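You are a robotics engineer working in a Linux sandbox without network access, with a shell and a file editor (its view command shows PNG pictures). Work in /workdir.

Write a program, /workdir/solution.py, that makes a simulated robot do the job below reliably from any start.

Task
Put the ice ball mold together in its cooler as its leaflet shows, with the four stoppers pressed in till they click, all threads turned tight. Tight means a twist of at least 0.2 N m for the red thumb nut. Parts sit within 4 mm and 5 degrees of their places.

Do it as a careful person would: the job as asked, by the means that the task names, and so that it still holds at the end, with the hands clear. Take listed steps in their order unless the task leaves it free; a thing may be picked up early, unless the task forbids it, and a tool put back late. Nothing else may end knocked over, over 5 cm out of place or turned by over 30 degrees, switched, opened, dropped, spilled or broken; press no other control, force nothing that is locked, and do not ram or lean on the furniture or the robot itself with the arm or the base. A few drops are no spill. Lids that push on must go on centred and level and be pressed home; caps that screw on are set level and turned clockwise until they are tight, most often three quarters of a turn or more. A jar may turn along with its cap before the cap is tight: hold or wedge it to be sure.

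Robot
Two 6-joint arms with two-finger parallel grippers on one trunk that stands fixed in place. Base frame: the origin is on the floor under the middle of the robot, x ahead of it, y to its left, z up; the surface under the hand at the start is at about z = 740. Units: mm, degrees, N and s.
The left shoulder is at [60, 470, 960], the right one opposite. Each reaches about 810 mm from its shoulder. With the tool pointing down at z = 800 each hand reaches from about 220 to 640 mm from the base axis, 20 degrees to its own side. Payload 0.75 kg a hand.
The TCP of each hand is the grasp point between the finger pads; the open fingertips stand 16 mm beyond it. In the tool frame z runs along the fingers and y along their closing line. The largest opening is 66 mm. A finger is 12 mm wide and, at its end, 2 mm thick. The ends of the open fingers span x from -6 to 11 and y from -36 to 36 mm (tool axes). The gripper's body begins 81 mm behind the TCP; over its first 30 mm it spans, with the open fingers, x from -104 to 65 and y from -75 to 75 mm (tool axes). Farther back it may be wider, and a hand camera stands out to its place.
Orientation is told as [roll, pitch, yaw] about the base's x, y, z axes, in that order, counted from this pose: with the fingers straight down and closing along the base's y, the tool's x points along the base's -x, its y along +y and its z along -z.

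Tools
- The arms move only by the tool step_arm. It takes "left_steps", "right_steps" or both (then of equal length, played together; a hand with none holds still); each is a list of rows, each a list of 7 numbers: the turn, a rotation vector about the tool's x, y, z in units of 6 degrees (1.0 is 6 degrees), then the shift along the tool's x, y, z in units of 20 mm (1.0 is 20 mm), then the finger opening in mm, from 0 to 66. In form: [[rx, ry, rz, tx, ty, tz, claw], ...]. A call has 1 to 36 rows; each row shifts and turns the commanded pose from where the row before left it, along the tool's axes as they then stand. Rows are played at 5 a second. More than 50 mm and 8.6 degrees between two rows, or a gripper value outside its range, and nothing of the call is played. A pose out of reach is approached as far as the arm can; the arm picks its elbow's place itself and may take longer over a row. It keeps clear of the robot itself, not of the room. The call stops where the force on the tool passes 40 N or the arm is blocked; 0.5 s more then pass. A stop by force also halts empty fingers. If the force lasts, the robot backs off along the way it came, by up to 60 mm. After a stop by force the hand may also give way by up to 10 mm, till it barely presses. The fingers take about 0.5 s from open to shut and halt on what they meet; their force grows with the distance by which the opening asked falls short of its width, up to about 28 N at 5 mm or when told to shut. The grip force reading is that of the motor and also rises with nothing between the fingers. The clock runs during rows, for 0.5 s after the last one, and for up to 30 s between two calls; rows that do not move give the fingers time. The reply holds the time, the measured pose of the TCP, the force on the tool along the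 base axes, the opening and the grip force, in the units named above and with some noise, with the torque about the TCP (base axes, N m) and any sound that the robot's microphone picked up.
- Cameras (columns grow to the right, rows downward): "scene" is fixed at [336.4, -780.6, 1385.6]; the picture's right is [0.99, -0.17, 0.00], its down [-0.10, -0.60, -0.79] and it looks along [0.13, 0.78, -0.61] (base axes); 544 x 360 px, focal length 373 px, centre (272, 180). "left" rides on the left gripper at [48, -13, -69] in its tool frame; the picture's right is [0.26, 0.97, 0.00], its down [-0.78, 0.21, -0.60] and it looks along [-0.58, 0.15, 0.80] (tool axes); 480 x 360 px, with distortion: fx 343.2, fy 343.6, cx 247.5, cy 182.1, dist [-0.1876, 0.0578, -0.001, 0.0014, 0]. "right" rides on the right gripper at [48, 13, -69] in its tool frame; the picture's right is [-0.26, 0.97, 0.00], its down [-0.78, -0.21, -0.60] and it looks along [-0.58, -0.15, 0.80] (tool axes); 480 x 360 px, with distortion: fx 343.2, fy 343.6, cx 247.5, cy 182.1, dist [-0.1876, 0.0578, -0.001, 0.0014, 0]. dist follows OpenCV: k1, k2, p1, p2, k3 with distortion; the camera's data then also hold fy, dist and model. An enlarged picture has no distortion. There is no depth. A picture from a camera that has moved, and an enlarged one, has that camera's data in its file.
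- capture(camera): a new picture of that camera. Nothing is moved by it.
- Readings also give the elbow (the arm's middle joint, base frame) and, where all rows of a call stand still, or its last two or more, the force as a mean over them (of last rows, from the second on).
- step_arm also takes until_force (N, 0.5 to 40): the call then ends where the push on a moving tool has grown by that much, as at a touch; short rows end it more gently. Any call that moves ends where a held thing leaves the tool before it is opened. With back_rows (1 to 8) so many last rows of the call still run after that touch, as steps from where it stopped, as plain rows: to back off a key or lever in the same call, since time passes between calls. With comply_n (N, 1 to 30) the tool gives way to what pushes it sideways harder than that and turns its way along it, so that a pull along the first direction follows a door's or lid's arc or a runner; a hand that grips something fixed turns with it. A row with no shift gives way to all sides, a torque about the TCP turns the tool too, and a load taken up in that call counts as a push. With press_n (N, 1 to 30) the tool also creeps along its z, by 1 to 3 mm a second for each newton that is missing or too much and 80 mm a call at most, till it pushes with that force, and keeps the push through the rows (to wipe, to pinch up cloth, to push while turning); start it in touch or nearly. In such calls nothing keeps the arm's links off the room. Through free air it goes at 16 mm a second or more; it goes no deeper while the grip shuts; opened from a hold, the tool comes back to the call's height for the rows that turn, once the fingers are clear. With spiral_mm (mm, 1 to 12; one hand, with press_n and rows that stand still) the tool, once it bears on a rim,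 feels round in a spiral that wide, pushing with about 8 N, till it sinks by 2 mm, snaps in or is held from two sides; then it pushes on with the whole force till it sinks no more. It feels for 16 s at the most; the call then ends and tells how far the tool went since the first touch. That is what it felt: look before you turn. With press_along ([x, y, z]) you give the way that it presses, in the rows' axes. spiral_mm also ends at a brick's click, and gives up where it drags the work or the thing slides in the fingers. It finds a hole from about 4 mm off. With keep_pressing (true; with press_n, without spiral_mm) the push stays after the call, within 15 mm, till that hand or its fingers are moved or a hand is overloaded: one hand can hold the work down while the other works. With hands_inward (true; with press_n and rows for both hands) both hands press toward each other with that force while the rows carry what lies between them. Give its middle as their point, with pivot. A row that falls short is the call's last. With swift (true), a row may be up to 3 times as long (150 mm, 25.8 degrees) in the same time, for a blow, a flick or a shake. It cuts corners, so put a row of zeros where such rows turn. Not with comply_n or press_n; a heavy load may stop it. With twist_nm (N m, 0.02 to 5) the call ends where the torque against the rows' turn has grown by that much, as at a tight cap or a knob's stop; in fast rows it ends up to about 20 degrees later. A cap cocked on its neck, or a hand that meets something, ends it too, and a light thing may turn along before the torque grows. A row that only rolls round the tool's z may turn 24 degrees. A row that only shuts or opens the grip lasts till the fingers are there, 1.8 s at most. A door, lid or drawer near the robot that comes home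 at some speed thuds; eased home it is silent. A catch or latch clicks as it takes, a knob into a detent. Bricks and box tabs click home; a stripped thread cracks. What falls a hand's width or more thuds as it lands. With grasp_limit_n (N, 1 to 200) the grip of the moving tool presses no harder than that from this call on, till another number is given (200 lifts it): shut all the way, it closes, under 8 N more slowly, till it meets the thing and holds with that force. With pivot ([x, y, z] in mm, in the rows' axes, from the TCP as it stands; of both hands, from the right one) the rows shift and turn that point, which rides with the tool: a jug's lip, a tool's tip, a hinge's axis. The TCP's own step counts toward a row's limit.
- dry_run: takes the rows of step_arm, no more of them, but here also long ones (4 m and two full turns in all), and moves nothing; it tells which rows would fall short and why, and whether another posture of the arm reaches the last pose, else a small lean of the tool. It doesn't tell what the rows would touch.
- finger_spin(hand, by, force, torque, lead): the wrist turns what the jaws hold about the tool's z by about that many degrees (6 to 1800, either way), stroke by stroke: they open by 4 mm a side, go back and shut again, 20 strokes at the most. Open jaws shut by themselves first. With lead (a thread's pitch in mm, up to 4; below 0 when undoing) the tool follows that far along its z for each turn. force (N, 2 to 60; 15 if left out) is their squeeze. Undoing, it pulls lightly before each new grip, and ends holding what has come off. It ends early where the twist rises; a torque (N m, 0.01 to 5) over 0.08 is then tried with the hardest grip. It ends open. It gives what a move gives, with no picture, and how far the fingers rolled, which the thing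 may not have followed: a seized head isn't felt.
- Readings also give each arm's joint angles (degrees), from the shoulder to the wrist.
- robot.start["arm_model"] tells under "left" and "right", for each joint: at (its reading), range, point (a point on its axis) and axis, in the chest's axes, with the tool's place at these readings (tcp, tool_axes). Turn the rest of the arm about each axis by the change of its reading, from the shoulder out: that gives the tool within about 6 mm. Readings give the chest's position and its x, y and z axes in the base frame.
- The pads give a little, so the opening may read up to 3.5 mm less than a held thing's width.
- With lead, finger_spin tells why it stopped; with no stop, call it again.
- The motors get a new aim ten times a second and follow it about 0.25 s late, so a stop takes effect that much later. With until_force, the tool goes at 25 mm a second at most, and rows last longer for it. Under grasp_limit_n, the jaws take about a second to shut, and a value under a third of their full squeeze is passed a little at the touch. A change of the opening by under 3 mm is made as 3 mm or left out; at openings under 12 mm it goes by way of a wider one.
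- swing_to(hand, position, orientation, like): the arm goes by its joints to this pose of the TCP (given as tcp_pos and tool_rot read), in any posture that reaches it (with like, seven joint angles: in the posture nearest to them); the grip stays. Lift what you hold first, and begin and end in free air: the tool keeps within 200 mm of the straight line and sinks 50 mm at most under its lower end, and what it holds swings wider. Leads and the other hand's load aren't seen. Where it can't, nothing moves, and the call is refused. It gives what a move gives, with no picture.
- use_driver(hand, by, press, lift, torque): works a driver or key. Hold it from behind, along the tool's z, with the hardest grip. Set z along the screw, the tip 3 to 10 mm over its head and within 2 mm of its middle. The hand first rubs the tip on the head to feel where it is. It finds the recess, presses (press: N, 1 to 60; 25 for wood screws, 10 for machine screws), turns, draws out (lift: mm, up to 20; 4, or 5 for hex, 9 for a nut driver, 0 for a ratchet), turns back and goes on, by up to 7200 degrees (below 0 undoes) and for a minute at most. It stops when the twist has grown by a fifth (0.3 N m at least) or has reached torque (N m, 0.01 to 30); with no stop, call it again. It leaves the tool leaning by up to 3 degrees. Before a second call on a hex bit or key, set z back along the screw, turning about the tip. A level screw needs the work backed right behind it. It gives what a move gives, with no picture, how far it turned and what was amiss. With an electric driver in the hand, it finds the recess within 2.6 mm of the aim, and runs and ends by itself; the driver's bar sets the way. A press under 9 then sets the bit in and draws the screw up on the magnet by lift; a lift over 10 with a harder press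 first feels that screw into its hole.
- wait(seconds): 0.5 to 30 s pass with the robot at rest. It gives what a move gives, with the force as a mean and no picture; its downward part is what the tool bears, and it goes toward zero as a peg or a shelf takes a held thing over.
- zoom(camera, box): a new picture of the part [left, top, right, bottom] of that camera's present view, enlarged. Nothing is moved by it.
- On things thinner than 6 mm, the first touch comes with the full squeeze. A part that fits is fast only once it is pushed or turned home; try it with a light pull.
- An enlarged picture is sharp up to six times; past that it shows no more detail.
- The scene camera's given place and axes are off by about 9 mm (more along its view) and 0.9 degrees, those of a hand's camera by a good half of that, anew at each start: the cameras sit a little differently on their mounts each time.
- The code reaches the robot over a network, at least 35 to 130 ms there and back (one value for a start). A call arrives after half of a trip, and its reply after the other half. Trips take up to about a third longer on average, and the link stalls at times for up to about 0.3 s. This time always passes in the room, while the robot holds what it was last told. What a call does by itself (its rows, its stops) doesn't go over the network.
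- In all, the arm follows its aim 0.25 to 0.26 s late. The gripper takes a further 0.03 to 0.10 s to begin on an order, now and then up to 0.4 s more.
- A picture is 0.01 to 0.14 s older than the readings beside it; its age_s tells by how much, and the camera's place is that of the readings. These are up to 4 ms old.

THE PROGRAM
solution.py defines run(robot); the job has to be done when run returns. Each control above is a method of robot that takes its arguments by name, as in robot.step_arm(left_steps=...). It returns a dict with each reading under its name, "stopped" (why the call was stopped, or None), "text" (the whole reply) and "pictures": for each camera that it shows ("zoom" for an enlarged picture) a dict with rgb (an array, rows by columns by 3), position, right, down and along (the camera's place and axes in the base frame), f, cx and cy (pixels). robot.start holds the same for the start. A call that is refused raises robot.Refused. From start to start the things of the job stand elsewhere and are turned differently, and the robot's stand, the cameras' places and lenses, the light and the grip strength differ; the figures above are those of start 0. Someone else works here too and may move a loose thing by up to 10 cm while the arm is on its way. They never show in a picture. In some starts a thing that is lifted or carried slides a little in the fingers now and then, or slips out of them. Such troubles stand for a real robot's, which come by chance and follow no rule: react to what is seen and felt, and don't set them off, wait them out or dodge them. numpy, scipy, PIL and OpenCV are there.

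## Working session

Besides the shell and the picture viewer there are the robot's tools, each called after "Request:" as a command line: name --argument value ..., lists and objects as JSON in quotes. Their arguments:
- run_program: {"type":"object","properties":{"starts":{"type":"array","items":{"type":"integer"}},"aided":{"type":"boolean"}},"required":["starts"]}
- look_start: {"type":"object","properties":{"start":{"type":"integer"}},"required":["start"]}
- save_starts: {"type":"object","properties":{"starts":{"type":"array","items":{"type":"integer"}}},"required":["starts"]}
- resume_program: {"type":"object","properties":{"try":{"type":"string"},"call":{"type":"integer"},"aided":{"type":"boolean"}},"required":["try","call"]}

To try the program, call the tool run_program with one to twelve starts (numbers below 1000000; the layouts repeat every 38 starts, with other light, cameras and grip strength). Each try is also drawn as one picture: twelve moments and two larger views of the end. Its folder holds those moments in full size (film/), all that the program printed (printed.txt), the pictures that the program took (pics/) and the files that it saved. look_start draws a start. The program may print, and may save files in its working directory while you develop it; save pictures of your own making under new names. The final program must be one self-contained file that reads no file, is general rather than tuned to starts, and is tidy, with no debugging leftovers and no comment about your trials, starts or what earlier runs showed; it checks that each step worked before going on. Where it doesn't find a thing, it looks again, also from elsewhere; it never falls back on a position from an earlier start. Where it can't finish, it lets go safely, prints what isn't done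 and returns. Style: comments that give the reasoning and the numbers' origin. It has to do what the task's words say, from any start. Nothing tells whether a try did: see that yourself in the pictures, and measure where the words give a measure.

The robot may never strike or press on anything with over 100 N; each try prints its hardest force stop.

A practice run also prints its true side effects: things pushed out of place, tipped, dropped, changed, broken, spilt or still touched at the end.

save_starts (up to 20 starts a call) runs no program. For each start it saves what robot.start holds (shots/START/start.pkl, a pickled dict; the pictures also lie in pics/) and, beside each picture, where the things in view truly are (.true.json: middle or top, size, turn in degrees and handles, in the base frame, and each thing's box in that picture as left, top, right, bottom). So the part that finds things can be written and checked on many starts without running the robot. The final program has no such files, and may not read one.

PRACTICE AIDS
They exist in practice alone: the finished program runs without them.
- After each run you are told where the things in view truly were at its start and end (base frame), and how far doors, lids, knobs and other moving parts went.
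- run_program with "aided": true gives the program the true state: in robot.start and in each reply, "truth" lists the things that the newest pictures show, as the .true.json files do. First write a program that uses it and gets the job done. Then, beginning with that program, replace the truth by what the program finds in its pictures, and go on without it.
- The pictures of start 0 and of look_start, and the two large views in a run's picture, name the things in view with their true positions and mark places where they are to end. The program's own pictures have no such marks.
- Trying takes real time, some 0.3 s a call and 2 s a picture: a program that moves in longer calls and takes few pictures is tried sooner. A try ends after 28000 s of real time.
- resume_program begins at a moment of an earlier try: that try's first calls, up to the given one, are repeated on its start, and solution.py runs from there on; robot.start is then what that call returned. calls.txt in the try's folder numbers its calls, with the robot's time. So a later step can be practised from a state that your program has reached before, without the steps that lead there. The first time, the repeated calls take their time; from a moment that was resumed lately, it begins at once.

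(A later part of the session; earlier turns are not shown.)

Request:
run_program --starts '[229,233,234,237,238,239,242,244,246,248,250,252]'

```text
start 229: the program ran to its end; ended at 1747 s after 1175 calls; force stops 0; side effects: none; picture: runs/037_start229/film.png
truly, at the start (base frame, mm): mold cooler middle [427.0, 87.0, 768.0], turned -89.0 degrees; water pan middle [386.0, -117.0, 763.0], turned -89.0 degrees; mold carrier middle [550.0, -113.0, 789.0], turned -89.0 degrees; blue mold cup middle [388.0, 430.0, 766.0], turned -89.0 degrees; white mold dome middle [468.0, 431.0, 770.0], turned -89.0 degrees; blue mold cup middle [389.0, 363.0, 766.0], turned -89.0 degrees; white mold dome middle [469.0, 364.0, 770.0], turned -89.0 degrees; blue mold cup middle [390.0, 296.0, 766.0], turned -89.0 degrees; white mold dome middle [470.0, 297.0, 770.0], turned -89.0 degrees; blue mold cup middle [391.0, 229.0, 766.0], turned -89.0 degrees; white mold dome middle [471.0, 230.0, 770.0], turned -89.0 degrees; clamp plate middle [369.0, -307.0, 761.0], turned -89.0 degrees; cooler hood middle [541.0, -304.0, 808.0], turned -89.0 degrees; orange stopper middle [548.0, 445.0, 761.0], turned -89.0 degrees; orange stopper middle [548.0, 403.0, 761.0], turned -89.0 degrees; orange stopper middle [549.0, 361.0, 761.0], turned -89.0 degrees
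truly, at the end (base frame, mm): mold cooler middle [354.0, 69.0, 768.0], turned -106.0 degrees; blue mold cup middle [377.0, 28.0, 799.0], turned -158.0 degrees; white mold dome middle [311.0, 46.0, 832.0], turned 107.0 degrees; white mold dome middle [329.0, 113.0, 832.0], turned -161.0 degrees; white mold dome middle [394.0, 94.0, 832.0], turned -41.0 degrees; white mold dome middle [377.0, 28.0, 832.0], turned -63.0 degrees; cooler hood middle [353.0, 68.0, 848.0], turned -16.0 degrees; orange stopper middle [311.0, 46.0, 858.0], turned 25.0 degrees; orange stopper middle [394.0, 94.0, 857.0], turned -7.0 degrees; orange stopper middle [329.0, 113.0, 858.0], turned -84.0 degrees; orange stopper middle [377.0, 28.0, 857.0], turned -96.0 degrees; red thumb nut middle [337.0, 11.0, 854.0], turned -107.0 degrees; red thumb nut middle [370.0, 128.0, 854.0], turned 21.0 degrees; folded green t-shirt middle [439.0, -579.0, 769.0], turned -89.0 degrees; folded green t-shirt middle [456.0, -574.0, 749.0], turned -91.0 degrees; mold board middle [444.0, 356.0, 749.0], turned -81.0 degrees
DONE

start 233: the program ran to its end; ended at 1464 s after 1011 calls; force stops 0; side effects: none; picture: runs/037_start233/film.png
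truly, at the start (base frame, mm): mold cooler middle [517.0, 89.0, 768.0], turned -5.0 degrees; water pan middle [361.0, -114.0, 763.0], turned -87.0 degrees; mold carrier middle [524.0, -104.0, 789.0], turned -87.0 degrees; blue mold cup middle [357.0, 435.0, 766.0], turned -91.0 degrees; white mold dome middle [437.0, 434.0, 770.0], turned -91.0 degrees; blue mold cup middle [356.0, 368.0, 766.0], turned -91.0 degrees; white mold dome middle [436.0, 367.0, 770.0], turned -91.0 degrees; blue mold cup middle [356.0, 301.0, 766.0], turned -91.0 degrees; white mold dome middle [436.0, 300.0, 770.0], turned -91.0 degrees; blue mold cup middle [338.0, 203.0, 766.0], turned -131.0 degrees; white mold dome middle [435.0, 233.0, 770.0], turned -91.0 degrees; clamp plate middle [335.0, -277.0, 761.0], turned 162.0 degrees; cooler hood middle [523.0, -294.0, 808.0], turned -87.0 degrees; orange stopper middle [528.0, 460.0, 756.0], turned -72.0 degrees; orange stopper middle [530.0, 388.0, 756.0], turned 169.0 degrees; orange stopper middle [537.0, 312.0, 756.0], turned -102.0 degrees
truly, at the end (base frame, mm): mold cooler middle [346.0, 78.0, 768.0], turned 1.0 degrees; blue mold cup middle [379.0, 113.0, 799.0], turned 69.0 degrees; white mold dome middle [312.0, 113.0, 832.0], turned 160.0 degrees; blue mold cup middle [312.0, 45.0, 799.0], turned -30.0 degrees; white mold dome middle [312.0, 45.0, 832.0], turned -65.0 degrees; blue mold cup middle [380.0, 45.0, 799.0], turned -36.0 degrees; white mold dome middle [381.0, 45.0, 832.0], turned 166.0 degrees; white mold dome middle [380.0, 114.0, 832.0], turned -68.0 degrees; cooler hood middle [345.0, 77.0, 848.0], turned -179.0 degrees; orange stopper middle [312.0, 113.0, 858.0], turned -140.0 degrees; orange stopper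 middle [380.0, 114.0, 858.0], turned 26.0 degrees; orange stopper middle [381.0, 45.0, 857.0], turned -162.0 degrees; orange stopper middle [312.0, 45.0, 857.0], turned -121.0 degrees; red thumb nut middle [346.0, 17.0, 854.0], turned 89.0 degrees; red thumb nut middle [345.0, 139.0, 854.0], turned -74.0 degrees; folded green t-shirt middle [439.0, -579.0, 769.0], turned -89.0 degrees
DONE

start 234: the program ran to its end; ended at 1582 s after 1086 calls; force stops 0; side effects: none; picture: runs/037_start234/film.png
truly, at the start (base frame, mm): mold cooler middle [544.0, 95.0, 768.0], turned -92.0 degrees; water pan middle [434.0, -102.0, 763.0], turned -91.0 degrees; mold carrier middle [598.0, -104.0, 789.0], turned -91.0 degrees; blue mold cup middle [425.0, 440.0, 766.0], turned -90.0 degrees; white mold dome middle [505.0, 440.0, 770.0], turned -90.0 degrees; blue mold cup middle [425.0, 373.0, 766.0], turned -90.0 degrees; white mold dome middle [505.0, 373.0, 770.0], turned -90.0 degrees; blue mold cup middle [425.0, 306.0, 766.0], turned -90.0 degrees; white mold dome middle [505.0, 306.0, 770.0], turned -90.0 degrees; blue mold cup middle [425.0, 239.0, 766.0], turned -90.0 degrees; white mold dome middle [505.0, 239.0, 770.0], turned -90.0 degrees; clamp plate middle [392.0, -286.0, 761.0], turned -80.0 degrees; cooler hood middle [583.0, -294.0, 808.0], turned -91.0 degrees; orange stopper middle [556.0, 450.0, 756.0], turned -165.0 degrees; orange stopper middle [585.0, 410.0, 761.0], turned -90.0 degrees; orange stopper middle [585.0, 368.0, 761.0], turned -90.0 degrees
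truly, at the end (base frame, mm): mold cooler middle [389.0, 82.0, 768.0], turned -88.0 degrees; blue mold cup middle [355.0, 48.0, 799.0], turned -30.0 degrees; white mold dome middle [354.0, 115.0, 832.0], turned -53.0 degrees; blue mold cup middle [423.0, 49.0, 799.0], turned 151.0 degrees; white mold dome middle [355.0, 48.0, 832.0], turned 35.0 degrees; blue mold cup middle [354.0, 115.0, 799.0], turned 88.0 degrees; white mold dome middle [423.0, 49.0, 832.0], turned -84.0 degrees; blue mold cup middle [421.0, 117.0, 799.0], turned 132.0 degrees; white mold dome middle [421.0, 117.0, 832.0], turned -39.0 degrees; cooler hood middle [388.0, 81.0, 848.0], turned -88.0 degrees; orange stopper middle [354.0, 115.0, 857.0], turned -110.0 degrees; orange stopper middle [355.0, 48.0, 858.0], turned -30.0 degrees; orange stopper middle [421.0, 117.0, 857.0], turned -164.0 degrees; orange stopper middle [423.0, 49.0, 857.0], turned 108.0 degrees; red thumb nut middle [388.0, 143.0, 854.0], turned -47.0 degrees; red thumb nut middle [390.0, 21.0, 854.0], turned 56.0 degrees
DONE

start 237: the program ran to its end; ended at 1609 s after 1090 calls; force stops 0; side effects: none; picture: runs/037_start237/film.png
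truly, at the start (base frame, mm): mold cooler middle [505.0, 30.0, 768.0], turned -90.0 degrees; water pan middle [385.0, -166.0, 763.0], turned -69.0 degrees; mold carrier middle [576.0, -182.0, 789.0], turned -102.0 degrees; blue mold cup middle [425.0, 390.0, 766.0], turned -90.0 degrees; white mold dome middle [505.0, 390.0, 770.0], turned -90.0 degrees; blue mold cup middle [425.0, 323.0, 766.0], turned -90.0 degrees; white mold dome middle [505.0, 323.0, 770.0], turned -90.0 degrees; blue mold cup middle [425.0, 256.0, 766.0], turned -90.0 degrees; white mold dome middle [505.0, 256.0, 770.0], turned -90.0 degrees; blue mold cup middle [418.0, 160.0, 766.0], turned -88.0 degrees; white mold dome middle [505.0, 189.0, 770.0], turned -90.0 degrees; clamp plate middle [403.0, -365.0, 761.0], turned -90.0 degrees; cooler hood middle [575.0, -365.0, 808.0], turned -90.0 degrees; orange stopper middle [560.0, 426.0, 756.0], turned 180.0 degrees; orange stopper middle [585.0, 360.0, 761.0], turned -90.0 degrees; orange stopper middle [600.0, 309.0, 756.0], turned 173.0 degrees
truly, at the end (base frame, mm): mold cooler middle [386.0, 24.0, 768.0], turned -90.0 degrees; blue mold cup middle [350.0, -10.0, 799.0], turned -42.0 degrees; white mold dome middle [350.0, -11.0, 832.0], turned -149.0 degrees; blue mold cup middle [420.0, 57.0, 799.0], turned -136.0 degrees; white mold dome middle [420.0, 57.0, 832.0], turned 4.0 degrees; blue mold cup middle [419.0, -10.0, 799.0], turned 53.0 degrees; white mold dome middle [352.0, 59.0, 832.0], turned 93.0 degrees; blue mold cup middle [352.0, 59.0, 799.0], turned -46.0 degrees; white mold dome middle [419.0, -10.0, 832.0], turned -129.0 degrees; cooler hood middle [386.0, 25.0, 848.0], turned -90.0 degrees; orange stopper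 middle [420.0, 57.0, 858.0], turned 55.0 degrees; orange stopper middle [350.0, -11.0, 858.0], turned -60.0 degrees; orange stopper middle [352.0, 59.0, 858.0], turned -124.0 degrees; orange stopper middle [419.0, -10.0, 858.0], turned -66.0 degrees; red thumb nut middle [386.0, 85.0, 854.0], turned -132.0 degrees; red thumb nut middle [385.0, -37.0, 854.0], turned -80.0 degrees
DONE

start 238: the program ran to its end; ended at 1541 s after 1142 calls; force stops 0; side effects: none; picture: runs/037_start238/film.png
truly, at the start (base frame, mm): mold cooler middle [468.0, 35.0, 768.0], turned -89.0 degrees; water pan middle [383.0, -156.0, 763.0], turned -91.0 degrees; mold carrier middle [547.0, -159.0, 789.0], turned -91.0 degrees; blue mold cup middle [356.0, 383.0, 766.0], turned -93.0 degrees; white mold dome middle [436.0, 379.0, 770.0], turned -93.0 degrees; blue mold cup middle [352.0, 316.0, 766.0], turned -93.0 degrees; white mold dome middle [432.0, 312.0, 770.0], turned -93.0 degrees; blue mold cup middle [348.0, 249.0, 766.0], turned -93.0 degrees; white mold dome middle [428.0, 245.0, 770.0], turned -93.0 degrees; blue mold cup middle [345.0, 182.0, 766.0], turned -93.0 degrees; white mold dome middle [425.0, 178.0, 770.0], turned -93.0 degrees; clamp plate middle [351.0, -303.0, 761.0], turned 10.0 degrees; cooler hood middle [531.0, -349.0, 808.0], turned -91.0 degrees; orange stopper middle [505.0, 440.0, 748.0], turned -119.0 degrees; orange stopper middle [514.0, 344.0, 761.0], turned -93.0 degrees; orange stopper middle [512.0, 302.0, 761.0], turned -93.0 degrees
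truly, at the end (base frame, mm): mold cooler middle [341.0, 26.0, 768.0], turned -90.0 degrees; blue mold cup middle [374.0, -8.0, 799.0], turned -64.0 degrees; white mold dome middle [373.0, -8.0, 832.0], turned -138.0 degrees; blue mold cup middle [306.0, -7.0, 799.0], turned -37.0 degrees; white mold dome middle [307.0, 62.0, 832.0], turned 62.0 degrees; blue mold cup middle [307.0, 62.0, 799.0], turned 71.0 degrees; white mold dome middle [306.0, -7.0, 832.0], turned 117.0 degrees; blue mold cup middle [374.0, 60.0, 799.0], turned -103.0 degrees; white mold dome middle [373.0, 61.0, 832.0], turned 73.0 degrees; cooler hood middle [341.0, 26.0, 848.0], turned 180.0 degrees; orange stopper middle [307.0, 62.0, 858.0], turned 174.0 degrees; orange stopper middle [373.0, 61.0, 857.0], turned 56.0 degrees; orange stopper middle [373.0, -8.0, 857.0], turned -14.0 degrees; orange stopper middle [306.0, -7.0, 858.0], turned 83.0 degrees; red thumb nut middle [340.0, -35.0, 854.0], turned 59.0 degrees; red thumb nut middle [341.0, 87.0, 854.0], turned -40.0 degrees
DONE

start 239: the program ran to its end; ended at 1674 s after 1125 calls; force stops 0; side effects: none; picture: runs/037_start239/film.png
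truly, at the start (base frame, mm): mold cooler middle [464.0, 93.0, 768.0], turned -7.0 degrees; water pan middle [388.0, -121.0, 763.0], turned -89.0 degrees; mold carrier middle [552.0, -118.0, 789.0], turned -89.0 degrees; blue mold cup middle [375.0, 440.0, 766.0], turned -90.0 degrees; white mold dome middle [455.0, 440.0, 770.0], turned -90.0 degrees; blue mold cup middle [375.0, 373.0, 766.0], turned -90.0 degrees; white mold dome middle [455.0, 373.0, 770.0], turned -90.0 degrees; blue mold cup middle [375.0, 306.0, 766.0], turned -90.0 degrees; white mold dome middle [455.0, 306.0, 770.0], turned -90.0 degrees; blue mold cup middle [375.0, 239.0, 766.0], turned -90.0 degrees; white mold dome middle [455.0, 239.0, 770.0], turned -90.0 degrees; clamp plate middle [372.0, -312.0, 761.0], turned -89.0 degrees; cooler hood middle [544.0, -308.0, 808.0], turned -89.0 degrees; orange stopper middle [535.0, 452.0, 761.0], turned -90.0 degrees; orange stopper middle [535.0, 410.0, 761.0], turned -90.0 degrees; orange stopper middle [535.0, 368.0, 761.0], turned -90.0 degrees
truly, at the end (base frame, mm): mold cooler middle [345.0, 65.0, 768.0], turned 2.0 degrees; blue mold cup middle [314.0, 30.0, 799.0], turned -27.0 degrees; white mold dome middle [382.0, 33.0, 832.0], turned -164.0 degrees; blue mold cup middle [311.0, 98.0, 799.0], turned 76.0 degrees; white mold dome middle [314.0, 30.0, 832.0], turned 96.0 degrees; blue mold cup middle [379.0, 101.0, 799.0], turned -94.0 degrees; white mold dome middle [379.0, 102.0, 832.0], turned 51.0 degrees; blue mold cup middle [381.0, 33.0, 799.0], turned -28.0 degrees; white mold dome middle [311.0, 99.0, 832.0], turned 100.0 degrees; cooler hood middle [345.0, 64.0, 848.0], turned 3.0 degrees; orange stopper middle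 [314.0, 30.0, 857.0], turned 101.0 degrees; orange stopper middle [379.0, 102.0, 858.0], turned 63.0 degrees; orange stopper middle [311.0, 99.0, 857.0], turned 136.0 degrees; orange stopper middle [382.0, 33.0, 858.0], turned 53.0 degrees; red thumb nut middle [348.0, 5.0, 854.0], turned -9.0 degrees; red thumb nut middle [343.0, 127.0, 854.0], turned -52.0 degrees
DONE

start 242: the program ran to its end; ended at 1796 s after 1268 calls; force stops 1, the hardest at 40 N; side effects: none; picture: runs/037_start242/film.png
truly, at the start (base frame, mm): mold cooler middle [455.0, -20.0, 768.0], turned -90.0 degrees; water pan middle [358.0, -208.0, 763.0], turned -88.0 degrees; mold carrier middle [532.0, -206.0, 789.0], turned 102.0 degrees; blue mold cup middle [375.0, 340.0, 766.0], turned -90.0 degrees; white mold dome middle [455.0, 340.0, 770.0], turned -90.0 degrees; blue mold cup middle [375.0, 273.0, 766.0], turned -90.0 degrees; white mold dome middle [455.0, 273.0, 770.0], turned -90.0 degrees; blue mold cup middle [375.0, 206.0, 766.0], turned -90.0 degrees; white mold dome middle [455.0, 206.0, 770.0], turned -90.0 degrees; blue mold cup middle [342.0, 115.0, 766.0], turned -109.0 degrees; white mold dome middle [471.0, 109.0, 770.0], turned 96.0 degrees; clamp plate middle [343.0, -398.0, 761.0], turned -88.0 degrees; cooler hood middle [515.0, -393.0, 808.0], turned -88.0 degrees; orange stopper middle [573.0, 446.0, 748.0], turned 92.0 degrees; orange stopper middle [535.0, 310.0, 761.0], turned -90.0 degrees; orange stopper middle [511.0, 275.0, 756.0], turned 174.0 degrees
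truly, at the end (base frame, mm): mold cooler middle [320.0, 8.0, 768.0], turned -96.0 degrees; blue mold cup middle [357.0, 38.0, 799.0], turned -173.0 degrees; white mold dome middle [350.0, -30.0, 832.0], turned 11.0 degrees; blue mold cup middle [282.0, -22.0, 799.0], turned -156.0 degrees; white mold dome middle [290.0, 46.0, 832.0], turned -172.0 degrees; blue mold cup middle [350.0, -30.0, 799.0], turned -122.0 degrees; white mold dome middle [357.0, 38.0, 832.0], turned 171.0 degrees; white mold dome middle [281.0, -21.0, 832.0], turned -156.0 degrees; cooler hood middle [319.0, 8.0, 848.0], turned 174.0 degrees; orange stopper middle [357.0, 38.0, 858.0], turned 139.0 degrees; orange stopper middle [350.0, -30.0, 858.0], turned 66.0 degrees; orange stopper middle [290.0, 46.0, 857.0], turned -3.0 degrees; orange stopper middle [281.0, -21.0, 857.0], turned -144.0 degrees; red thumb nut middle [327.0, 69.0, 854.0], turned 9.0 degrees; red thumb nut middle [313.0, -52.0, 854.0], turned 48.0 degrees; folded green t-shirt middle [439.0, -679.0, 769.0], turned -89.0 degrees
DONE

start 244: the program ran to its end; ended at 1712 s after 1161 calls; force stops 0; side effects: none; picture: runs/037_start244/film.png
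truly, at the start (base frame, mm): mold cooler middle [500.0, -35.0, 768.0], turned -90.0 degrees; water pan middle [362.0, -221.0, 763.0], turned -91.0 degrees; mold carrier middle [526.0, -223.0, 789.0], turned -91.0 degrees; blue mold cup middle [375.0, 340.0, 766.0], turned -90.0 degrees; white mold dome middle [455.0, 340.0, 770.0], turned -90.0 degrees; blue mold cup middle [375.0, 273.0, 766.0], turned -90.0 degrees; white mold dome middle [455.0, 273.0, 770.0], turned -90.0 degrees; blue mold cup middle [375.0, 206.0, 766.0], turned -90.0 degrees; white mold dome middle [455.0, 206.0, 770.0], turned -90.0 degrees; blue mold cup middle [375.0, 139.0, 766.0], turned -90.0 degrees; white mold dome middle [455.0, 139.0, 770.0], turned -90.0 degrees; clamp plate middle [340.0, -411.0, 761.0], turned -91.0 degrees; cooler hood middle [512.0, -413.0, 808.0], turned -91.0 degrees; orange stopper middle [535.0, 352.0, 761.0], turned -90.0 degrees; orange stopper middle [535.0, 310.0, 761.0], turned -90.0 degrees; orange stopper middle [535.0, 268.0, 761.0], turned -90.0 degrees
truly, at the end (base frame, mm): mold cooler middle [330.0, -4.0, 768.0], turned -98.0 degrees; blue mold cup middle [291.0, -32.0, 799.0], turned 30.0 degrees; white mold dome middle [291.0, -32.0, 832.0], turned -141.0 degrees; blue mold cup middle [358.0, -43.0, 799.0], turned 46.0 degrees; white mold dome middle [368.0, 25.0, 832.0], turned -161.0 degrees; blue mold cup middle [369.0, 25.0, 799.0], turned -120.0 degrees; white mold dome middle [301.0, 36.0, 832.0], turned -84.0 degrees; blue mold cup middle [301.0, 35.0, 799.0], turned -46.0 degrees; white mold dome middle [358.0, -42.0, 832.0], turned -113.0 degrees; cooler hood middle [329.0, -3.0, 848.0], turned -8.0 degrees; orange stopper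 middle [301.0, 36.0, 857.0], turned 52.0 degrees; orange stopper middle [358.0, -42.0, 857.0], turned 174.0 degrees; orange stopper middle [368.0, 25.0, 857.0], turned -80.0 degrees; orange stopper middle [291.0, -32.0, 857.0], turned -170.0 degrees; red thumb nut middle [339.0, 57.0, 854.0], turned 166.0 degrees; red thumb nut middle [320.0, -64.0, 854.0], turned -140.0 degrees
DONE

start 246: the program ran to its end; ended at 1605 s after 1167 calls; force stops 0; side effects: none; picture: runs/037_start246/film.png
truly, at the start (base frame, mm): mold cooler middle [443.0, 139.0, 768.0], turned -102.0 degrees; water pan middle [352.0, -60.0, 763.0], turned -90.0 degrees; mold carrier middle [516.0, -58.0, 789.0], turned -90.0 degrees; blue mold cup middle [375.0, 490.0, 766.0], turned -90.0 degrees; white mold dome middle [455.0, 490.0, 770.0], turned -90.0 degrees; blue mold cup middle [375.0, 423.0, 766.0], turned -90.0 degrees; white mold dome middle [455.0, 423.0, 770.0], turned -90.0 degrees; blue mold cup middle [375.0, 356.0, 766.0], turned -90.0 degrees; white mold dome middle [455.0, 356.0, 770.0], turned -90.0 degrees; blue mold cup middle [375.0, 289.0, 766.0], turned -90.0 degrees; white mold dome middle [455.0, 289.0, 770.0], turned -90.0 degrees; clamp plate middle [333.0, -250.0, 761.0], turned -90.0 degrees; cooler hood middle [505.0, -249.0, 808.0], turned -90.0 degrees; orange stopper middle [574.0, 556.0, 748.0], turned -132.0 degrees; orange stopper middle [535.0, 460.0, 761.0], turned -90.0 degrees; orange stopper middle [535.0, 418.0, 761.0], turned -90.0 degrees
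truly, at the end (base frame, mm): mold cooler middle [331.0, 121.0, 768.0], turned -90.0 degrees; blue mold cup middle [297.0, 87.0, 799.0], turned -152.0 degrees; white mold dome middle [296.0, 155.0, 832.0], turned -20.0 degrees; blue mold cup middle [364.0, 87.0, 799.0], turned -147.0 degrees; white mold dome middle [365.0, 156.0, 832.0], turned 55.0 degrees; blue mold cup middle [296.0, 155.0, 799.0], turned 80.0 degrees; white mold dome middle [364.0, 87.0, 832.0], turned 29.0 degrees; blue mold cup middle [365.0, 155.0, 799.0], turned 86.0 degrees; white mold dome middle [297.0, 87.0, 832.0], turned 75.0 degrees; cooler hood middle [330.0, 120.0, 848.0], turned -180.0 degrees; orange stopper middle [296.0, 155.0, 857.0], turned 12.0 degrees; orange stopper middle [364.0, 87.0, 858.0], turned -162.0 degrees; orange stopper middle [297.0, 87.0, 857.0], turned 87.0 degrees; orange stopper middle [365.0, 156.0, 857.0], turned 8.0 degrees; red thumb nut middle [331.0, 182.0, 854.0], turned 43.0 degrees; red thumb nut middle [331.0, 60.0, 854.0], turned -81.0 degrees
DONE

start 248: the program ran to its end; ended at 1536 s after 1110 calls; force stops 1, the hardest at 40 N; side effects: none; picture: runs/037_start248/film.png
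truly, at the start (base frame, mm): mold cooler middle [523.0, 42.0, 768.0], turned 89.0 degrees; water pan middle [402.0, -153.0, 763.0], turned 95.0 degrees; mold carrier middle [608.0, -144.0, 789.0], turned -88.0 degrees; blue mold cup middle [425.0, 390.0, 766.0], turned -90.0 degrees; white mold dome middle [505.0, 390.0, 770.0], turned -90.0 degrees; blue mold cup middle [425.0, 323.0, 766.0], turned -90.0 degrees; white mold dome middle [505.0, 323.0, 770.0], turned -90.0 degrees; blue mold cup middle [425.0, 256.0, 766.0], turned -90.0 degrees; white mold dome middle [505.0, 256.0, 770.0], turned -90.0 degrees; blue mold cup middle [425.0, 189.0, 766.0], turned -90.0 degrees; white mold dome middle [505.0, 189.0, 770.0], turned -90.0 degrees; clamp plate middle [405.0, -350.0, 761.0], turned -168.0 degrees; cooler hood middle [605.0, -335.0, 808.0], turned -88.0 degrees; orange stopper middle [593.0, 423.0, 756.0], turned 44.0 degrees; orange stopper middle [585.0, 360.0, 761.0], turned -90.0 degrees; orange stopper middle [585.0, 318.0, 761.0], turned -90.0 degrees
truly, at the end (base frame, mm): mold cooler middle [383.0, 27.0, 768.0], turned 89.0 degrees; blue mold cup middle [350.0, 62.0, 799.0], turned 61.0 degrees; white mold dome middle [350.0, 63.0, 832.0], turned 105.0 degrees; blue mold cup middle [417.0, 59.0, 799.0], turned -99.0 degrees; white mold dome middle [417.0, 60.0, 832.0], turned 103.0 degrees; blue mold cup middle [348.0, -6.0, 799.0], turned -151.0 degrees; white mold dome middle [348.0, -6.0, 832.0], turned -5.0 degrees; blue mold cup middle [416.0, -8.0, 799.0], turned -115.0 degrees; white mold dome middle [416.0, -7.0, 832.0], turned -122.0 degrees; cooler hood middle [382.0, 26.0, 848.0], turned -1.0 degrees; orange stopper middle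 [350.0, 63.0, 857.0], turned 40.0 degrees; orange stopper middle [348.0, -6.0, 857.0], turned 105.0 degrees; orange stopper middle [417.0, 60.0, 857.0], turned -168.0 degrees; orange stopper middle [416.0, -7.0, 857.0], turned -171.0 degrees; red thumb nut middle [385.0, 88.0, 854.0], turned -170.0 degrees; red thumb nut middle [380.0, -34.0, 854.0], turned 72.0 degrees
DONE

start 250: the program ran to its end; ended at 1599 s after 1084 calls; force stops 1, the hardest at 40 N; side effects: none; picture: runs/037_start250/film.png
truly, at the start (base frame, mm): mold cooler middle [521.0, 36.0, 768.0], turned -92.0 degrees; water pan middle [416.0, -155.0, 763.0], turned 99.0 degrees; mold carrier middle [595.0, -167.0, 789.0], turned -90.0 degrees; blue mold cup middle [413.0, 385.0, 766.0], turned -89.0 degrees; white mold dome middle [493.0, 386.0, 770.0], turned -89.0 degrees; blue mold cup middle [414.0, 318.0, 766.0], turned -89.0 degrees; white mold dome middle [494.0, 319.0, 770.0], turned -89.0 degrees; blue mold cup middle [415.0, 251.0, 766.0], turned -89.0 degrees; white mold dome middle [495.0, 252.0, 770.0], turned -89.0 degrees; blue mold cup middle [416.0, 184.0, 766.0], turned -89.0 degrees; white mold dome middle [496.0, 185.0, 770.0], turned -89.0 degrees; clamp plate middle [401.0, -308.0, 761.0], turned -179.0 degrees; cooler hood middle [582.0, -357.0, 808.0], turned -90.0 degrees; orange stopper middle [592.0, 407.0, 756.0], turned 127.0 degrees; orange stopper middle [573.0, 357.0, 761.0], turned -89.0 degrees; orange stopper middle [590.0, 320.0, 756.0], turned 129.0 degrees
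truly, at the end (base frame, mm): mold cooler middle [382.0, 23.0, 768.0], turned -91.0 degrees; blue mold cup middle [418.0, 56.0, 799.0], turned -40.0 degrees; white mold dome middle [417.0, 56.0, 832.0], turned -17.0 degrees; blue mold cup middle [350.0, 57.0, 799.0], turned 78.0 degrees; white mold dome middle [349.0, 57.0, 832.0], turned 110.0 degrees; blue mold cup middle [347.0, -10.0, 799.0], turned 148.0 degrees; white mold dome middle [416.0, -11.0, 832.0], turned 25.0 degrees; blue mold cup middle [416.0, -11.0, 799.0], turned -101.0 degrees; white mold dome middle [347.0, -11.0, 832.0], turned -88.0 degrees; cooler hood middle [381.0, 22.0, 848.0], turned -1.0 degrees; orange stopper middle [417.0, 56.0, 858.0], turned 56.0 degrees; orange stopper middle [416.0, -11.0, 858.0], turned 176.0 degrees; orange stopper middle [349.0, 57.0, 857.0], turned 40.0 degrees; orange stopper middle [347.0, -11.0, 857.0], turned 60.0 degrees; red thumb nut middle [383.0, 84.0, 854.0], turned -153.0 degrees; folded green t-shirt middle [489.0, -629.0, 769.0], turned -89.0 degrees
DONE

start 252: the program ran to its end; ended at 1539 s after 1110 calls; force stops 0; side effects: none; picture: runs/037_start252/film.png
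truly, at the start (base frame, mm): mold cooler middle [542.0, 146.0, 768.0], turned -92.0 degrees; water pan middle [429.0, -59.0, 763.0], turned -92.0 degrees; mold carrier middle [602.0, -44.0, 789.0], turned -82.0 degrees; blue mold cup middle [425.0, 490.0, 766.0], turned -90.0 degrees; white mold dome middle [505.0, 490.0, 770.0], turned -90.0 degrees; blue mold cup middle [425.0, 423.0, 766.0], turned -90.0 degrees; white mold dome middle [505.0, 423.0, 770.0], turned -90.0 degrees; blue mold cup middle [425.0, 356.0, 766.0], turned -90.0 degrees; white mold dome middle [505.0, 356.0, 770.0], turned -90.0 degrees; blue mold cup middle [425.0, 289.0, 766.0], turned -90.0 degrees; white mold dome middle [505.0, 289.0, 770.0], turned -90.0 degrees; clamp plate middle [403.0, -248.0, 761.0], turned -92.0 degrees; cooler hood middle [575.0, -253.0, 808.0], turned -92.0 degrees; orange stopper middle [603.0, 505.0, 756.0], turned 93.0 degrees; orange stopper middle [585.0, 460.0, 761.0], turned -90.0 degrees; orange stopper middle [602.0, 401.0, 756.0], turned 96.0 degrees
truly, at the end (base frame, mm): mold cooler middle [360.0, 126.0, 768.0], turned -89.0 degrees; blue mold cup middle [326.0, 159.0, 799.0], turned 56.0 degrees; white mold dome middle [393.0, 161.0, 832.0], turned -172.0 degrees; blue mold cup middle [395.0, 92.0, 799.0], turned -38.0 degrees; white mold dome middle [326.0, 160.0, 832.0], turned 20.0 degrees; blue mold cup middle [327.0, 92.0, 799.0], turned -148.0 degrees; white mold dome middle [395.0, 93.0, 832.0], turned -22.0 degrees; blue mold cup middle [393.0, 161.0, 799.0], turned -145.0 degrees; white mold dome middle [327.0, 93.0, 832.0], turned 83.0 degrees; cooler hood middle [360.0, 125.0, 848.0], turned 1.0 degrees; orange stopper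 middle [393.0, 161.0, 857.0], turned 27.0 degrees; orange stopper middle [395.0, 93.0, 858.0], turned 12.0 degrees; orange stopper middle [326.0, 160.0, 857.0], turned 10.0 degrees; orange stopper middle [327.0, 93.0, 857.0], turned -132.0 degrees; red thumb nut middle [360.0, 187.0, 854.0], turned 14.0 degrees; red thumb nut middle [361.0, 65.0, 854.0], turned 57.0 degrees
DONE
```

```bash
cd /workdir/dev; python3 st.py 37; ./lg 37 229 "corner|took|rests|checkpoint|wrench" | head -70
```

```text
229 pan@120 x1 [2.28, 1.18, 0.89]; car@171 x2 [1.16, 0.25, 0.12]; !611 the thumb nut doesn't run down its rod; !931 the stopper isn't where it was; hoo@1154 x2 [0.67, 2.87, 0.4] 
     W 13:0.14 13:0.12 13:0.15 6:0.42 13:0.08 13:0.08 7:0.37 9:0.38 6:0.43 7:0.45 6:0.42 6:0.41 | H 0.05 -0.15 0.11 0.06 0.38
233 pan@118 x1 [1.84, 1.46, 1.45]; !318 the fingers didn't close on the dome; uns@569; hoo@992 x3 [1.0, 2.69, 0.9] 
     W 6:0.42 6:0.39 | H 0.07 -0.05 0.17 0.1 0.37
234 car@173 x2 [1.02, 0.57, 0.21]; !554 the fingers didn't close on the thumb nut; hoo@1069 x2 [0.62, 2.67, 0.59] 
     W 13:0.06 13:0.13 13:0.15 13:0.07 11:0.32 7:0.39 8:0.45 6:0.44 6:0.46 | H 0.04 -0.05 0.01 0.02 0.45
237 cup@268 x1 [1.31, 0.12, 0.13]; !440 the clamp plate isn't where it was; !1017 the hood isn't where it was; hoo@1070 x2 [0.46, 2.46, 0.47] 
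     W 13:0.09 13:0.26 13:0.20 6:0.52 6:0.48 | H 0.14 0.03 0.08 -0.03 0.36
238 car@198 x3 [1.31, 0.14, 0.23]; uns@943; hoo@1123 x2 [0.18, 2.42, 0.3] 
     W 13:0.10 13:0.18 13:0.13 13:0.39 13:0.32 13:0.45 6:0.45 6:0.36 | H -0.35 -0.08 0.04 0.14 0.12
239 car@178 x2 [0.91, 0.4, 0.17]; !877 the stopper isn't where it was; !914 the stopper isn't where it was; hoo@1107 x3 [0.36, 3.13, 0.64] 
     W 13:0.11 13:0.24 13:0.41 13:0.09 6:0.40 13:0.42 6:0.47 6:0.52 | H 0.04 -0.05 0.16 0.08 0.32
242 !136 the right arm stopped: stopped in row 10 (right hand): the ; uns@209; !209 the left hand doesn't get to its place; cup@327 x1 [0.79, -1.33, 0.2]; !327 the cup doesn't sit in its place; hoo@1247 x2 [0.63, 2.29, 0.31] 
     W 13:0.12 13:0.13 13:0.20 13:0.35 13:0.19 13:0.43 11:0.43 6:0.49 6:0.47 | H 0.18 -0.1 -0.14 -0.07 0.24
244 !128 the water pan doesn't sit in its place; !1015 the stopper isn't where it was; hoo@1143 x2 [0.6, 3.33, 0.15] 
     W 13:0.11 13:0.13 13:0.10 13:0.19 11:0.34 13:0.31 6:0.57 6:0.55 | H 0.07 0.1 0.13 0.06 0.15
246 car@166 x1 [1.39, 0.33, 0.13]; cup@261 x1 [3.73, 2.71, 3.85]; !261 the cup doesn't sit in its place; !392 the left arm stopped: stopped in row 6 (left hand): the hel; !475 the right arm stopped: stopped in row 4 (right hand): the h; uns@968; hoo@1148 x3 [0.79, 3.17, 0.44] 
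     W 13:0.10 13:0.25 11:0.35 13:0.25 10:0.43 10:0.40 12:0.49 6:0.46 6:0.46 | H -0.08 -0.02 0.01 0. 0.23
248 pan@120 x1 [2.09, 0.93, 1.37]; uns@826; hoo@1091 x3 [0.56, 3.15, 0.21] 
     W 13:0.19 13:0.10 13:0.39 13:0.15 13:0.49 6:0.45 6:0.58 | H 0.05 -0. 0.1 0. 0.34
250 pan@123 x1 [1.59, 0.03, 0.54]; !331 the dome isn't where it was; hoo@1064 x2 [0.31, 3.07, 0.14] 
     W 13:0.09 13:0.07 13:0.26 7:0.56 6:0.52 6:0.45 | H 0.06 -0.03 0.23 -0.02 0.33
252 hoo@1089 x2 [0.57, 3.67, 0.22] 
     W 13:0.12 10:0.35 13:0.11 13:0.11 13:0.39 12:0.37 8:0.48 6:0.42 6:0.40 | H 0.21 0.06 -0.01 0.07 0.47
  46  101    locate thumb nut [558.72 275.19 752.8 ] (array([555.27, 272.26, 754.77]), 2)
  50  115    locate stopper [556.86 319.84 757.5 ] (array([555.03, 320.42, 760.95]), 1)
  54  127    locate stopper [555.74 363.06 759.5 ] (array([554.36, 362.53, 761.34]), 1)
  58  138    locate stopper [554.26 405.19 759.5 ] (array([553.96, 403.99, 760.56]), 0)
  62  152    locate stopper [552.86 447.04 765.5 ] (array([554.08, 445.66, 759.9 ]), 4)
  68  169    locate thumb nut [558.2  217.24 752.8 ] (array([556.78, 221.26, 754.16]), 1)
  84  202    cooler at [340.25  65.86 739.99] 91.0388797039343 front 246.0
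  84  202 plan water pan right 1.3 [ 389.61 -116.22  747.84] 1 lean 10 10 to [340.25  65.86 749.99] 0
  95  223    recover water pan False -inf [0. 0. 0. 0. 0. 0.]
  98  232    recover water pan False -inf [0. 0. 0. 0. 0. 0.]
 120  256 plan carrier right 1.4 [ 554.57 -112.7   747.77] 0 lean 15 15 to [341.02  66.22 780.06] 0
 134  284    recover carrier True 0.8811898444801176 [-1.79 -0.09  6.37  0.79 -0.11 -2.16]
 171  324 plan cup left 0.5 [393.71 432.05 747.86] 0 lean 0 0 to [375.79  33.39 781.1 ] 0
 181  348    recover cup False -inf [0. 0. 0. 0. 0. 0.]
 184  355    recover cup False -inf [0. 0. 0. 0. 0. 0.]
 206  374 plan cup left 0.5 [396.48 230.43 748.16] 0 lean 0 0 to [308.15  31.82 781.16] 0
 215  388    recover cup True 0.7017441305937183 [-1.06  1.22 -0.24 -4.27 -5.35 -4.57]
 236  413 plan cup left 0.7 [394.54 364.83 748.  ] 0 lean 5 5 to [374.84 100.42 781.12] 0
 252  450    recover cup True 0.6543436769667716 [ 0.27  0.44  1.39 -0.57  1.12 -0.79]
 271  466 plan cup left 1.2 [395.77 297.29 748.26] 0 lean 15 15 to [306.42  99.52 781.22] 0
 303  508 plan dome left 0.1 [476.69 231.14 747.78] 0 lean 0 0 to [376.19  32.6  810.3 ] 0
 339  552 plan dome left 0.1 [474.04 432.76 747.84] 0 lean 0 0 to [308.24  30.69 810.39] 0
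 368  591 plan dome left 0.1 [475.64 298.37 747.85] 0 lean 0 0 to [373.88 100.19 810.22] 0
 397  626 plan dome left 0.1 [474.77 365.51 747.8 ] 0 lean 0 0 to [305.65  99.91 810.25] 0
 425  662 plan clamp plate right 1.5 [ 371.95 -306.73  748.15] 0 lean 15 15 to [341.13  65.86 841.28] 0
 458  710 plan thumb nut left 0.9 [556.64 221.25 747.27] 1 lean 1 0 to [340.44 127.21 851.17] 0
 548  851 plan thumb nut left 0.9 [555.86 271.43 747.25] 1 lean 1 0 to [340.61   6.62 851.17] 0
 609  942    follow 173 173 [0. 0. 0. 0. 0. 0.]
 610  942    follow 100 211 [ 1.35  2.07  0.    0.    0.   -0.19]
 616  951    follow 437 437 [0. 0. 0. 0. 0. 0.]
 617  951    follow 420 420 [0. 0. 0. 0. 0. 0.]
 626  969    follow 204 204 [0. 0. 0. 0. 0. 0.]
 627  969    follow 384 384 [0. 0. 0. 0. 0. 0.]
 633  981    follow 218 218 [0. 0. 0. 0. 0. 0.]
 634  981    follow 407 407 [0. 0. 0. 0. 0. 0.]
 643  997    follow 278 278 [0. 0. 0. 0. 0. 0.]
 644  997    follow 408 408 [0. 0. 0. 0. 0. 0.]
 651 1010    follow 231 231 [0. 0. 0. 0. 0. 0.]
 652 1010    follow 419 419 [0. 0. 0. 0. 0. 0.]
 655 1017    follow 100 100 [0. 0. 0. 0. 0. 0.]
 656 1017    follow 100 100 [0. 0. 0. 0. 0. 0.]
 657 1017    follow 206 722 [ 17.17   1.15  -0.01   0.    -0.   -16.66]
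 657 1017    follow 1184 1184 [0. 0. 0. 0. 0. 0.]
 873 1327 plan stopper left 35.4 [555.53 319.95 749.77] 0 lean 50 40 to [470.25 328.9  756.  ] 0
 883 1352    recover stopper False -inf [0. 0. 0. 0. 0. 0.]
 893 1368 plan stopper left 7.0 [471.14 329.34 755.84] 90 lean 40 50 to [380.85  28.11 848.3 ] 0
 928 1409    follow 100 100 [0. 0. 0. 0. 0. 0.]
 929 1409 plan stopper left 17.9 [554.26 404.37 749.93] 0 lean 5 5 to [315.76  47.   848.36] 0
 931 1424    recover stopper False -inf [0. 0. 0. 0. 0. 0.]
 931 1424 SETBACK the stopper isn't where it was
 937 1434    locate stopper [531.74 396.37 753.5 ] (array([527.45, 396.43, 761.28]), 0)
 941 1446    locate stopper [524.67 439.91 753.5 ] (array([520.86, 438.2 , 761.01]), 0)
 945 1456    locate stopper [520.79 486.16 745.5 ] (array([515.04, 479.79, 760.85]), 0)
 945 1456 plan stopper left 0.7 [515.1  479.82 749.35] 0 lean 0 0 to [315.76  47.01 848.36] 0
 983 1504 plan stopper left 0.7 [520.53 438.25 749.55] 0 lean 0 0 to [399.18  93.55 848.14] 0
1013 1542 plan stopper left 0.7 [526.97 396.63 749.54] 0 lean 0 0 to [334.69 113.23 848.21] 0
1056 1596   [step_arm] {'heard': 'snap'}
1071 1612   [step_arm] {'heard': 'snap'}
1087 1629   [step_arm] {'heard': 'snap'}
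1104 1646   [step_arm] {'heard': 'snap'}
1108 1650 plan hood right 1.7 [ 544.42 -303.8   748.12] 0 lean 25 25 to [358.    70.24 789.33] 0
1118 1669    recover hood False -inf [0. 0. 0. 0. 0. 0.]
1121 1678    recover hood False -inf [0. 0. 0. 0. 0. 0.]
1175 1747 cpu 151.681248043 real 4051.620179414749
```

View /workdir/runs/037_start229/film.png

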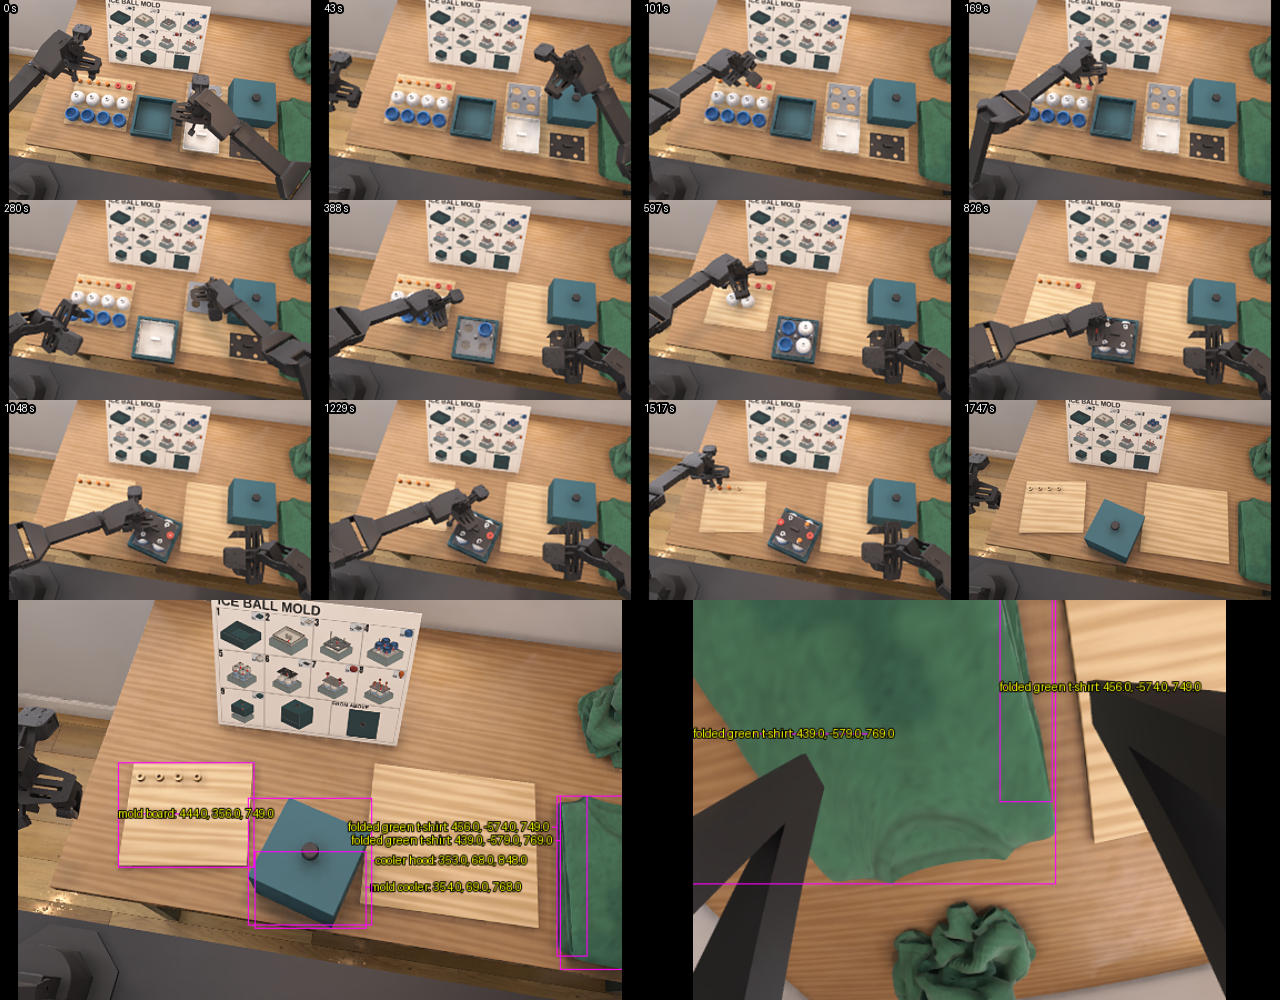

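```bash
cd /workdir/dev; awk '$1>=575 && $1<=670' ../runs/037_start229/log.txt | grep -v "miss " | cut -c1-150; grep "plan stopper" ../runs/037_start*/log.txt | awk '{print $1,$7}' | sed 's/.*start//;s/\/log.txt:*[0-9]*//' | tr '\n' ';'
```

```text
 578  894      right sees True 5 / 13
 579  894      left sees True 6 / 13
 579  894    rests False [0.37 6.09 0.72]
 579  894 == checkpoint 579 16 running a thumb nut down
 581  898      right sees True 5 / 14
 582  898      left sees True 5 / 14
 582  898    height thumb nut [0.23 6.03 0.18]
 589  912      right sees True 6 / 14
 590  912      left sees True 6 / 14
 590  912    height thumb nut [0.26 5.35 0.27]
 596  924      right sees True 6 / 14
 597  924      left sees True 6 / 14
 597  924    height thumb nut [0.45 4.58 0.41]
 609  942    follow 173 173 [0. 0. 0. 0. 0. 0.]
 609  942      right sees True 2 / 14
 610  942    follow 100 211 [ 1.35  2.07  0.    0.    0.   -0.19]
 610  942      left sees True 1 / 14
 610  942    height thumb nut [0.47 5.59 0.59]
 611  945 SETBACK the thumb nut doesn't run down its rod
 616  951    follow 437 437 [0. 0. 0. 0. 0. 0.]
 616  951      right sees True 1 / 14
 617  951    follow 420 420 [0. 0. 0. 0. 0. 0.]
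 617  951      left sees True 1 / 14
 617  951    height thumb nut [0.68 3.86 0.7 ]
 626  969    follow 204 204 [0. 0. 0. 0. 0. 0.]
 626  969      right sees True 1 / 14
 627  969    follow 384 384 [0. 0. 0. 0. 0. 0.]
 627  969      left sees True 1 / 14
 627  969    height thumb nut [0.63 3.06 0.81]
 633  981    follow 218 218 [0. 0. 0. 0. 0. 0.]
 633  981      right sees True 1 / 14
 634  981    follow 407 407 [0. 0. 0. 0. 0. 0.]
 634  981      left sees True 1 / 14
 634  981    height thumb nut [0.61 2.22 0.94]
 643  997    follow 278 278 [0. 0. 0. 0. 0. 0.]
 643  997      right sees True 1 / 14
 644  997    follow 408 408 [0. 0. 0. 0. 0. 0.]
 644  997      left sees True 1 / 14
 644  997    height thumb nut [0.55 0.99 0.96]
 651 1010    follow 231 231 [0. 0. 0. 0. 0. 0.]
 651 1010      right sees True 1 / 14
 652 1010    follow 419 419 [0. 0. 0. 0. 0. 0.]
 652 1010      left sees True 1 / 14
 652 1010    height thumb nut [0.53 0.44 0.93]
 653 1013 == checkpoint 653 17 tightening the thumb nuts
 655 1017    follow 100 100 [0. 0. 0. 0. 0. 0.]
 655 1017      right sees False 0 / 14
 656 1017    follow 100 100 [0. 0. 0. 0. 0. 0.]
 656 1017      left sees False 0 / 14
 657 1017    follow 206 722 [ 17.17   1.15  -0.01   0.    -0.   -16.66]
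 657 1017    follow 1184 1184 [0. 0. 0. 0. 0. 0.]
 658 1017    height thumb nut [0.59 0.06 0.57]
229 35.4;229 7.0;229 17.9;229 0.7;229 0.7;229 [526.97;233 7.5;233 6.9;233 7.7;233 7.2;233 8.2;233 6.8;233 8.4;233 6.3;234 10.0;234 11.7;234 9.7;234 8.2;234 6.7;237 3.3;237 2.4;237 7.8;237 7.0;237 10.6;237 6.9;238 3.0;238 2.8;238 2.8;238 7.9;239 34.9;239 7.9;239 38.1;239 0.7;239 17.9;239 0.7;239 0.7;242 2.5;242 [535.12;242 [582.55;242 [352.19;242 [505.4;242 [354.03;244 30.0;244 7.6;244 31.9;244 7.8;244 34.3;244 6.9;244 [534.09;244 [524.37;246 5.8;246 8.7;246 5.9;246 7.5;246 6.0;248 8.0;248 11.8;248 12.2;248 15.8;248 7.8;248 7.1;250 3.7;250 3.4;250 7.4;250 7.0;250 7.8;250 6.7;252 1.7;252 7.7;252 6.5;252 7.8;252 6.2;252 8.4;252 6.2;
```

```bash
cd /workdir/dev; export OMP_NUM_THREADS=1 OPENBLAS_NUM_THREADS=1; cat show.py multi.py; python3 multi.py 37:229:873-932
```

```text
# show.py RUN START [calls... | a-b] : replays pictures with the current code and draws the estimates
import sys,glob; from lib import *; from util import *
def load(f):
    b,h,p=pickle.load(open(f,'rb')); p['rgb']=cv2.imdecode(p['rgb'],1); w=pickle.loads(b); w.cov=w.cov.astype(float); w.__dict__.setdefault('rear',None); return w,h,p
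def files(run,start,sel=()):
    fs=sorted(glob.glob('/workdir/runs/%03d_start%s/g/*.pkl'%(int(run),start))); n=lambda f:int(f[-8:-4]); out=[]
    for s in sel:
        a,_,b=s.partition('-'); out+=[f for f in fs if int(a)<=n(f)<=int(b or a)]
    return out if sel else fs
if __name__=='__main__':
    opt=dict(a.split('=') for a in sys.argv if '=' in a); A=[a for a in sys.argv if '=' not in a]; ims=[]; k=float(opt.get('k',1))
    for f in files(A[1],A[2],A[3:]):
        w,h,p=load(f); g=Glance(w,h,p)
        if opt.get('v'): print(f[-8:-4])
        if not opt.get('pre'): g.track_all()
        if opt.get('s'): g.search(*PARTS)
        im=cv2.resize(p['rgb'],None,fx=k,fy=k,interpolation=cv2.INTER_CUBIC) if opt.get('raw') else overlay(g,p['rgb'],k); cv2.putText(im,f[-8:-4]+h[0],(3,14),0,.5,(255,255,0)); ims.append(im)
    sheet(ims,int(opt.get('c',min(len(ims),4 if k<=1 else 2))))
def rectify(g,rgb,T,xr,zr,k=20):
    """picture laid on the plane through T's z axis that faces the camera; grid every mm (ticks)"""
    eye=apply(inv(T),g.camera[:3,3]); side=unit(np.cross(UP,eye)); xs=np.arange(xr[0],xr[1],1/k); zs=np.arange(zr[1],zr[0],-1/k)
    P=xs[None,:,None]*side+zs[:,None,None]*UP; im=View.sample(rgb,g.view.project(apply(inv(g.camera)@T,P)),cv2.INTER_CUBIC).copy()
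    for x in range(int(xr[0]),int(xr[1])+1):
        for z in range(int(zr[0]),int(zr[1])+1):
            cv2.circle(im,(int((x-xr[0])*k),int((zr[1]-z)*k)),2 if x%5==0 and z%5==0 else 0,(0,0,255) if x or z else (0,0,0),-1)
    return im,90-np.arccos(unit(eye)[2])/RAD
# multi.py RUN:START:CALLS ... : as show.py, over several starts
from show import *
opt=dict(a.split('=') for a in sys.argv if '=' in a); ims=[]; k=float(opt.get('k',1))
for a in [a for a in sys.argv[1:] if '=' not in a]:
    r,s,c=a.split(':')
    for f in files(r,s,c.split(',')):
        w,h,p=load(f); g=Glance(w,h,p); g.track_all()
        im=cv2.resize(p['rgb'],None,fx=k,fy=k) if opt.get('raw') else overlay(g,p['rgb'],k); cv2.putText(im,s+':'+f[-8:-4]+h[0],(3,14),0,.5,(255,255,0)); ims.append(im)
sheet(ims,int(opt.get('c',min(len(ims),4 if k<=1 else 2))))
```

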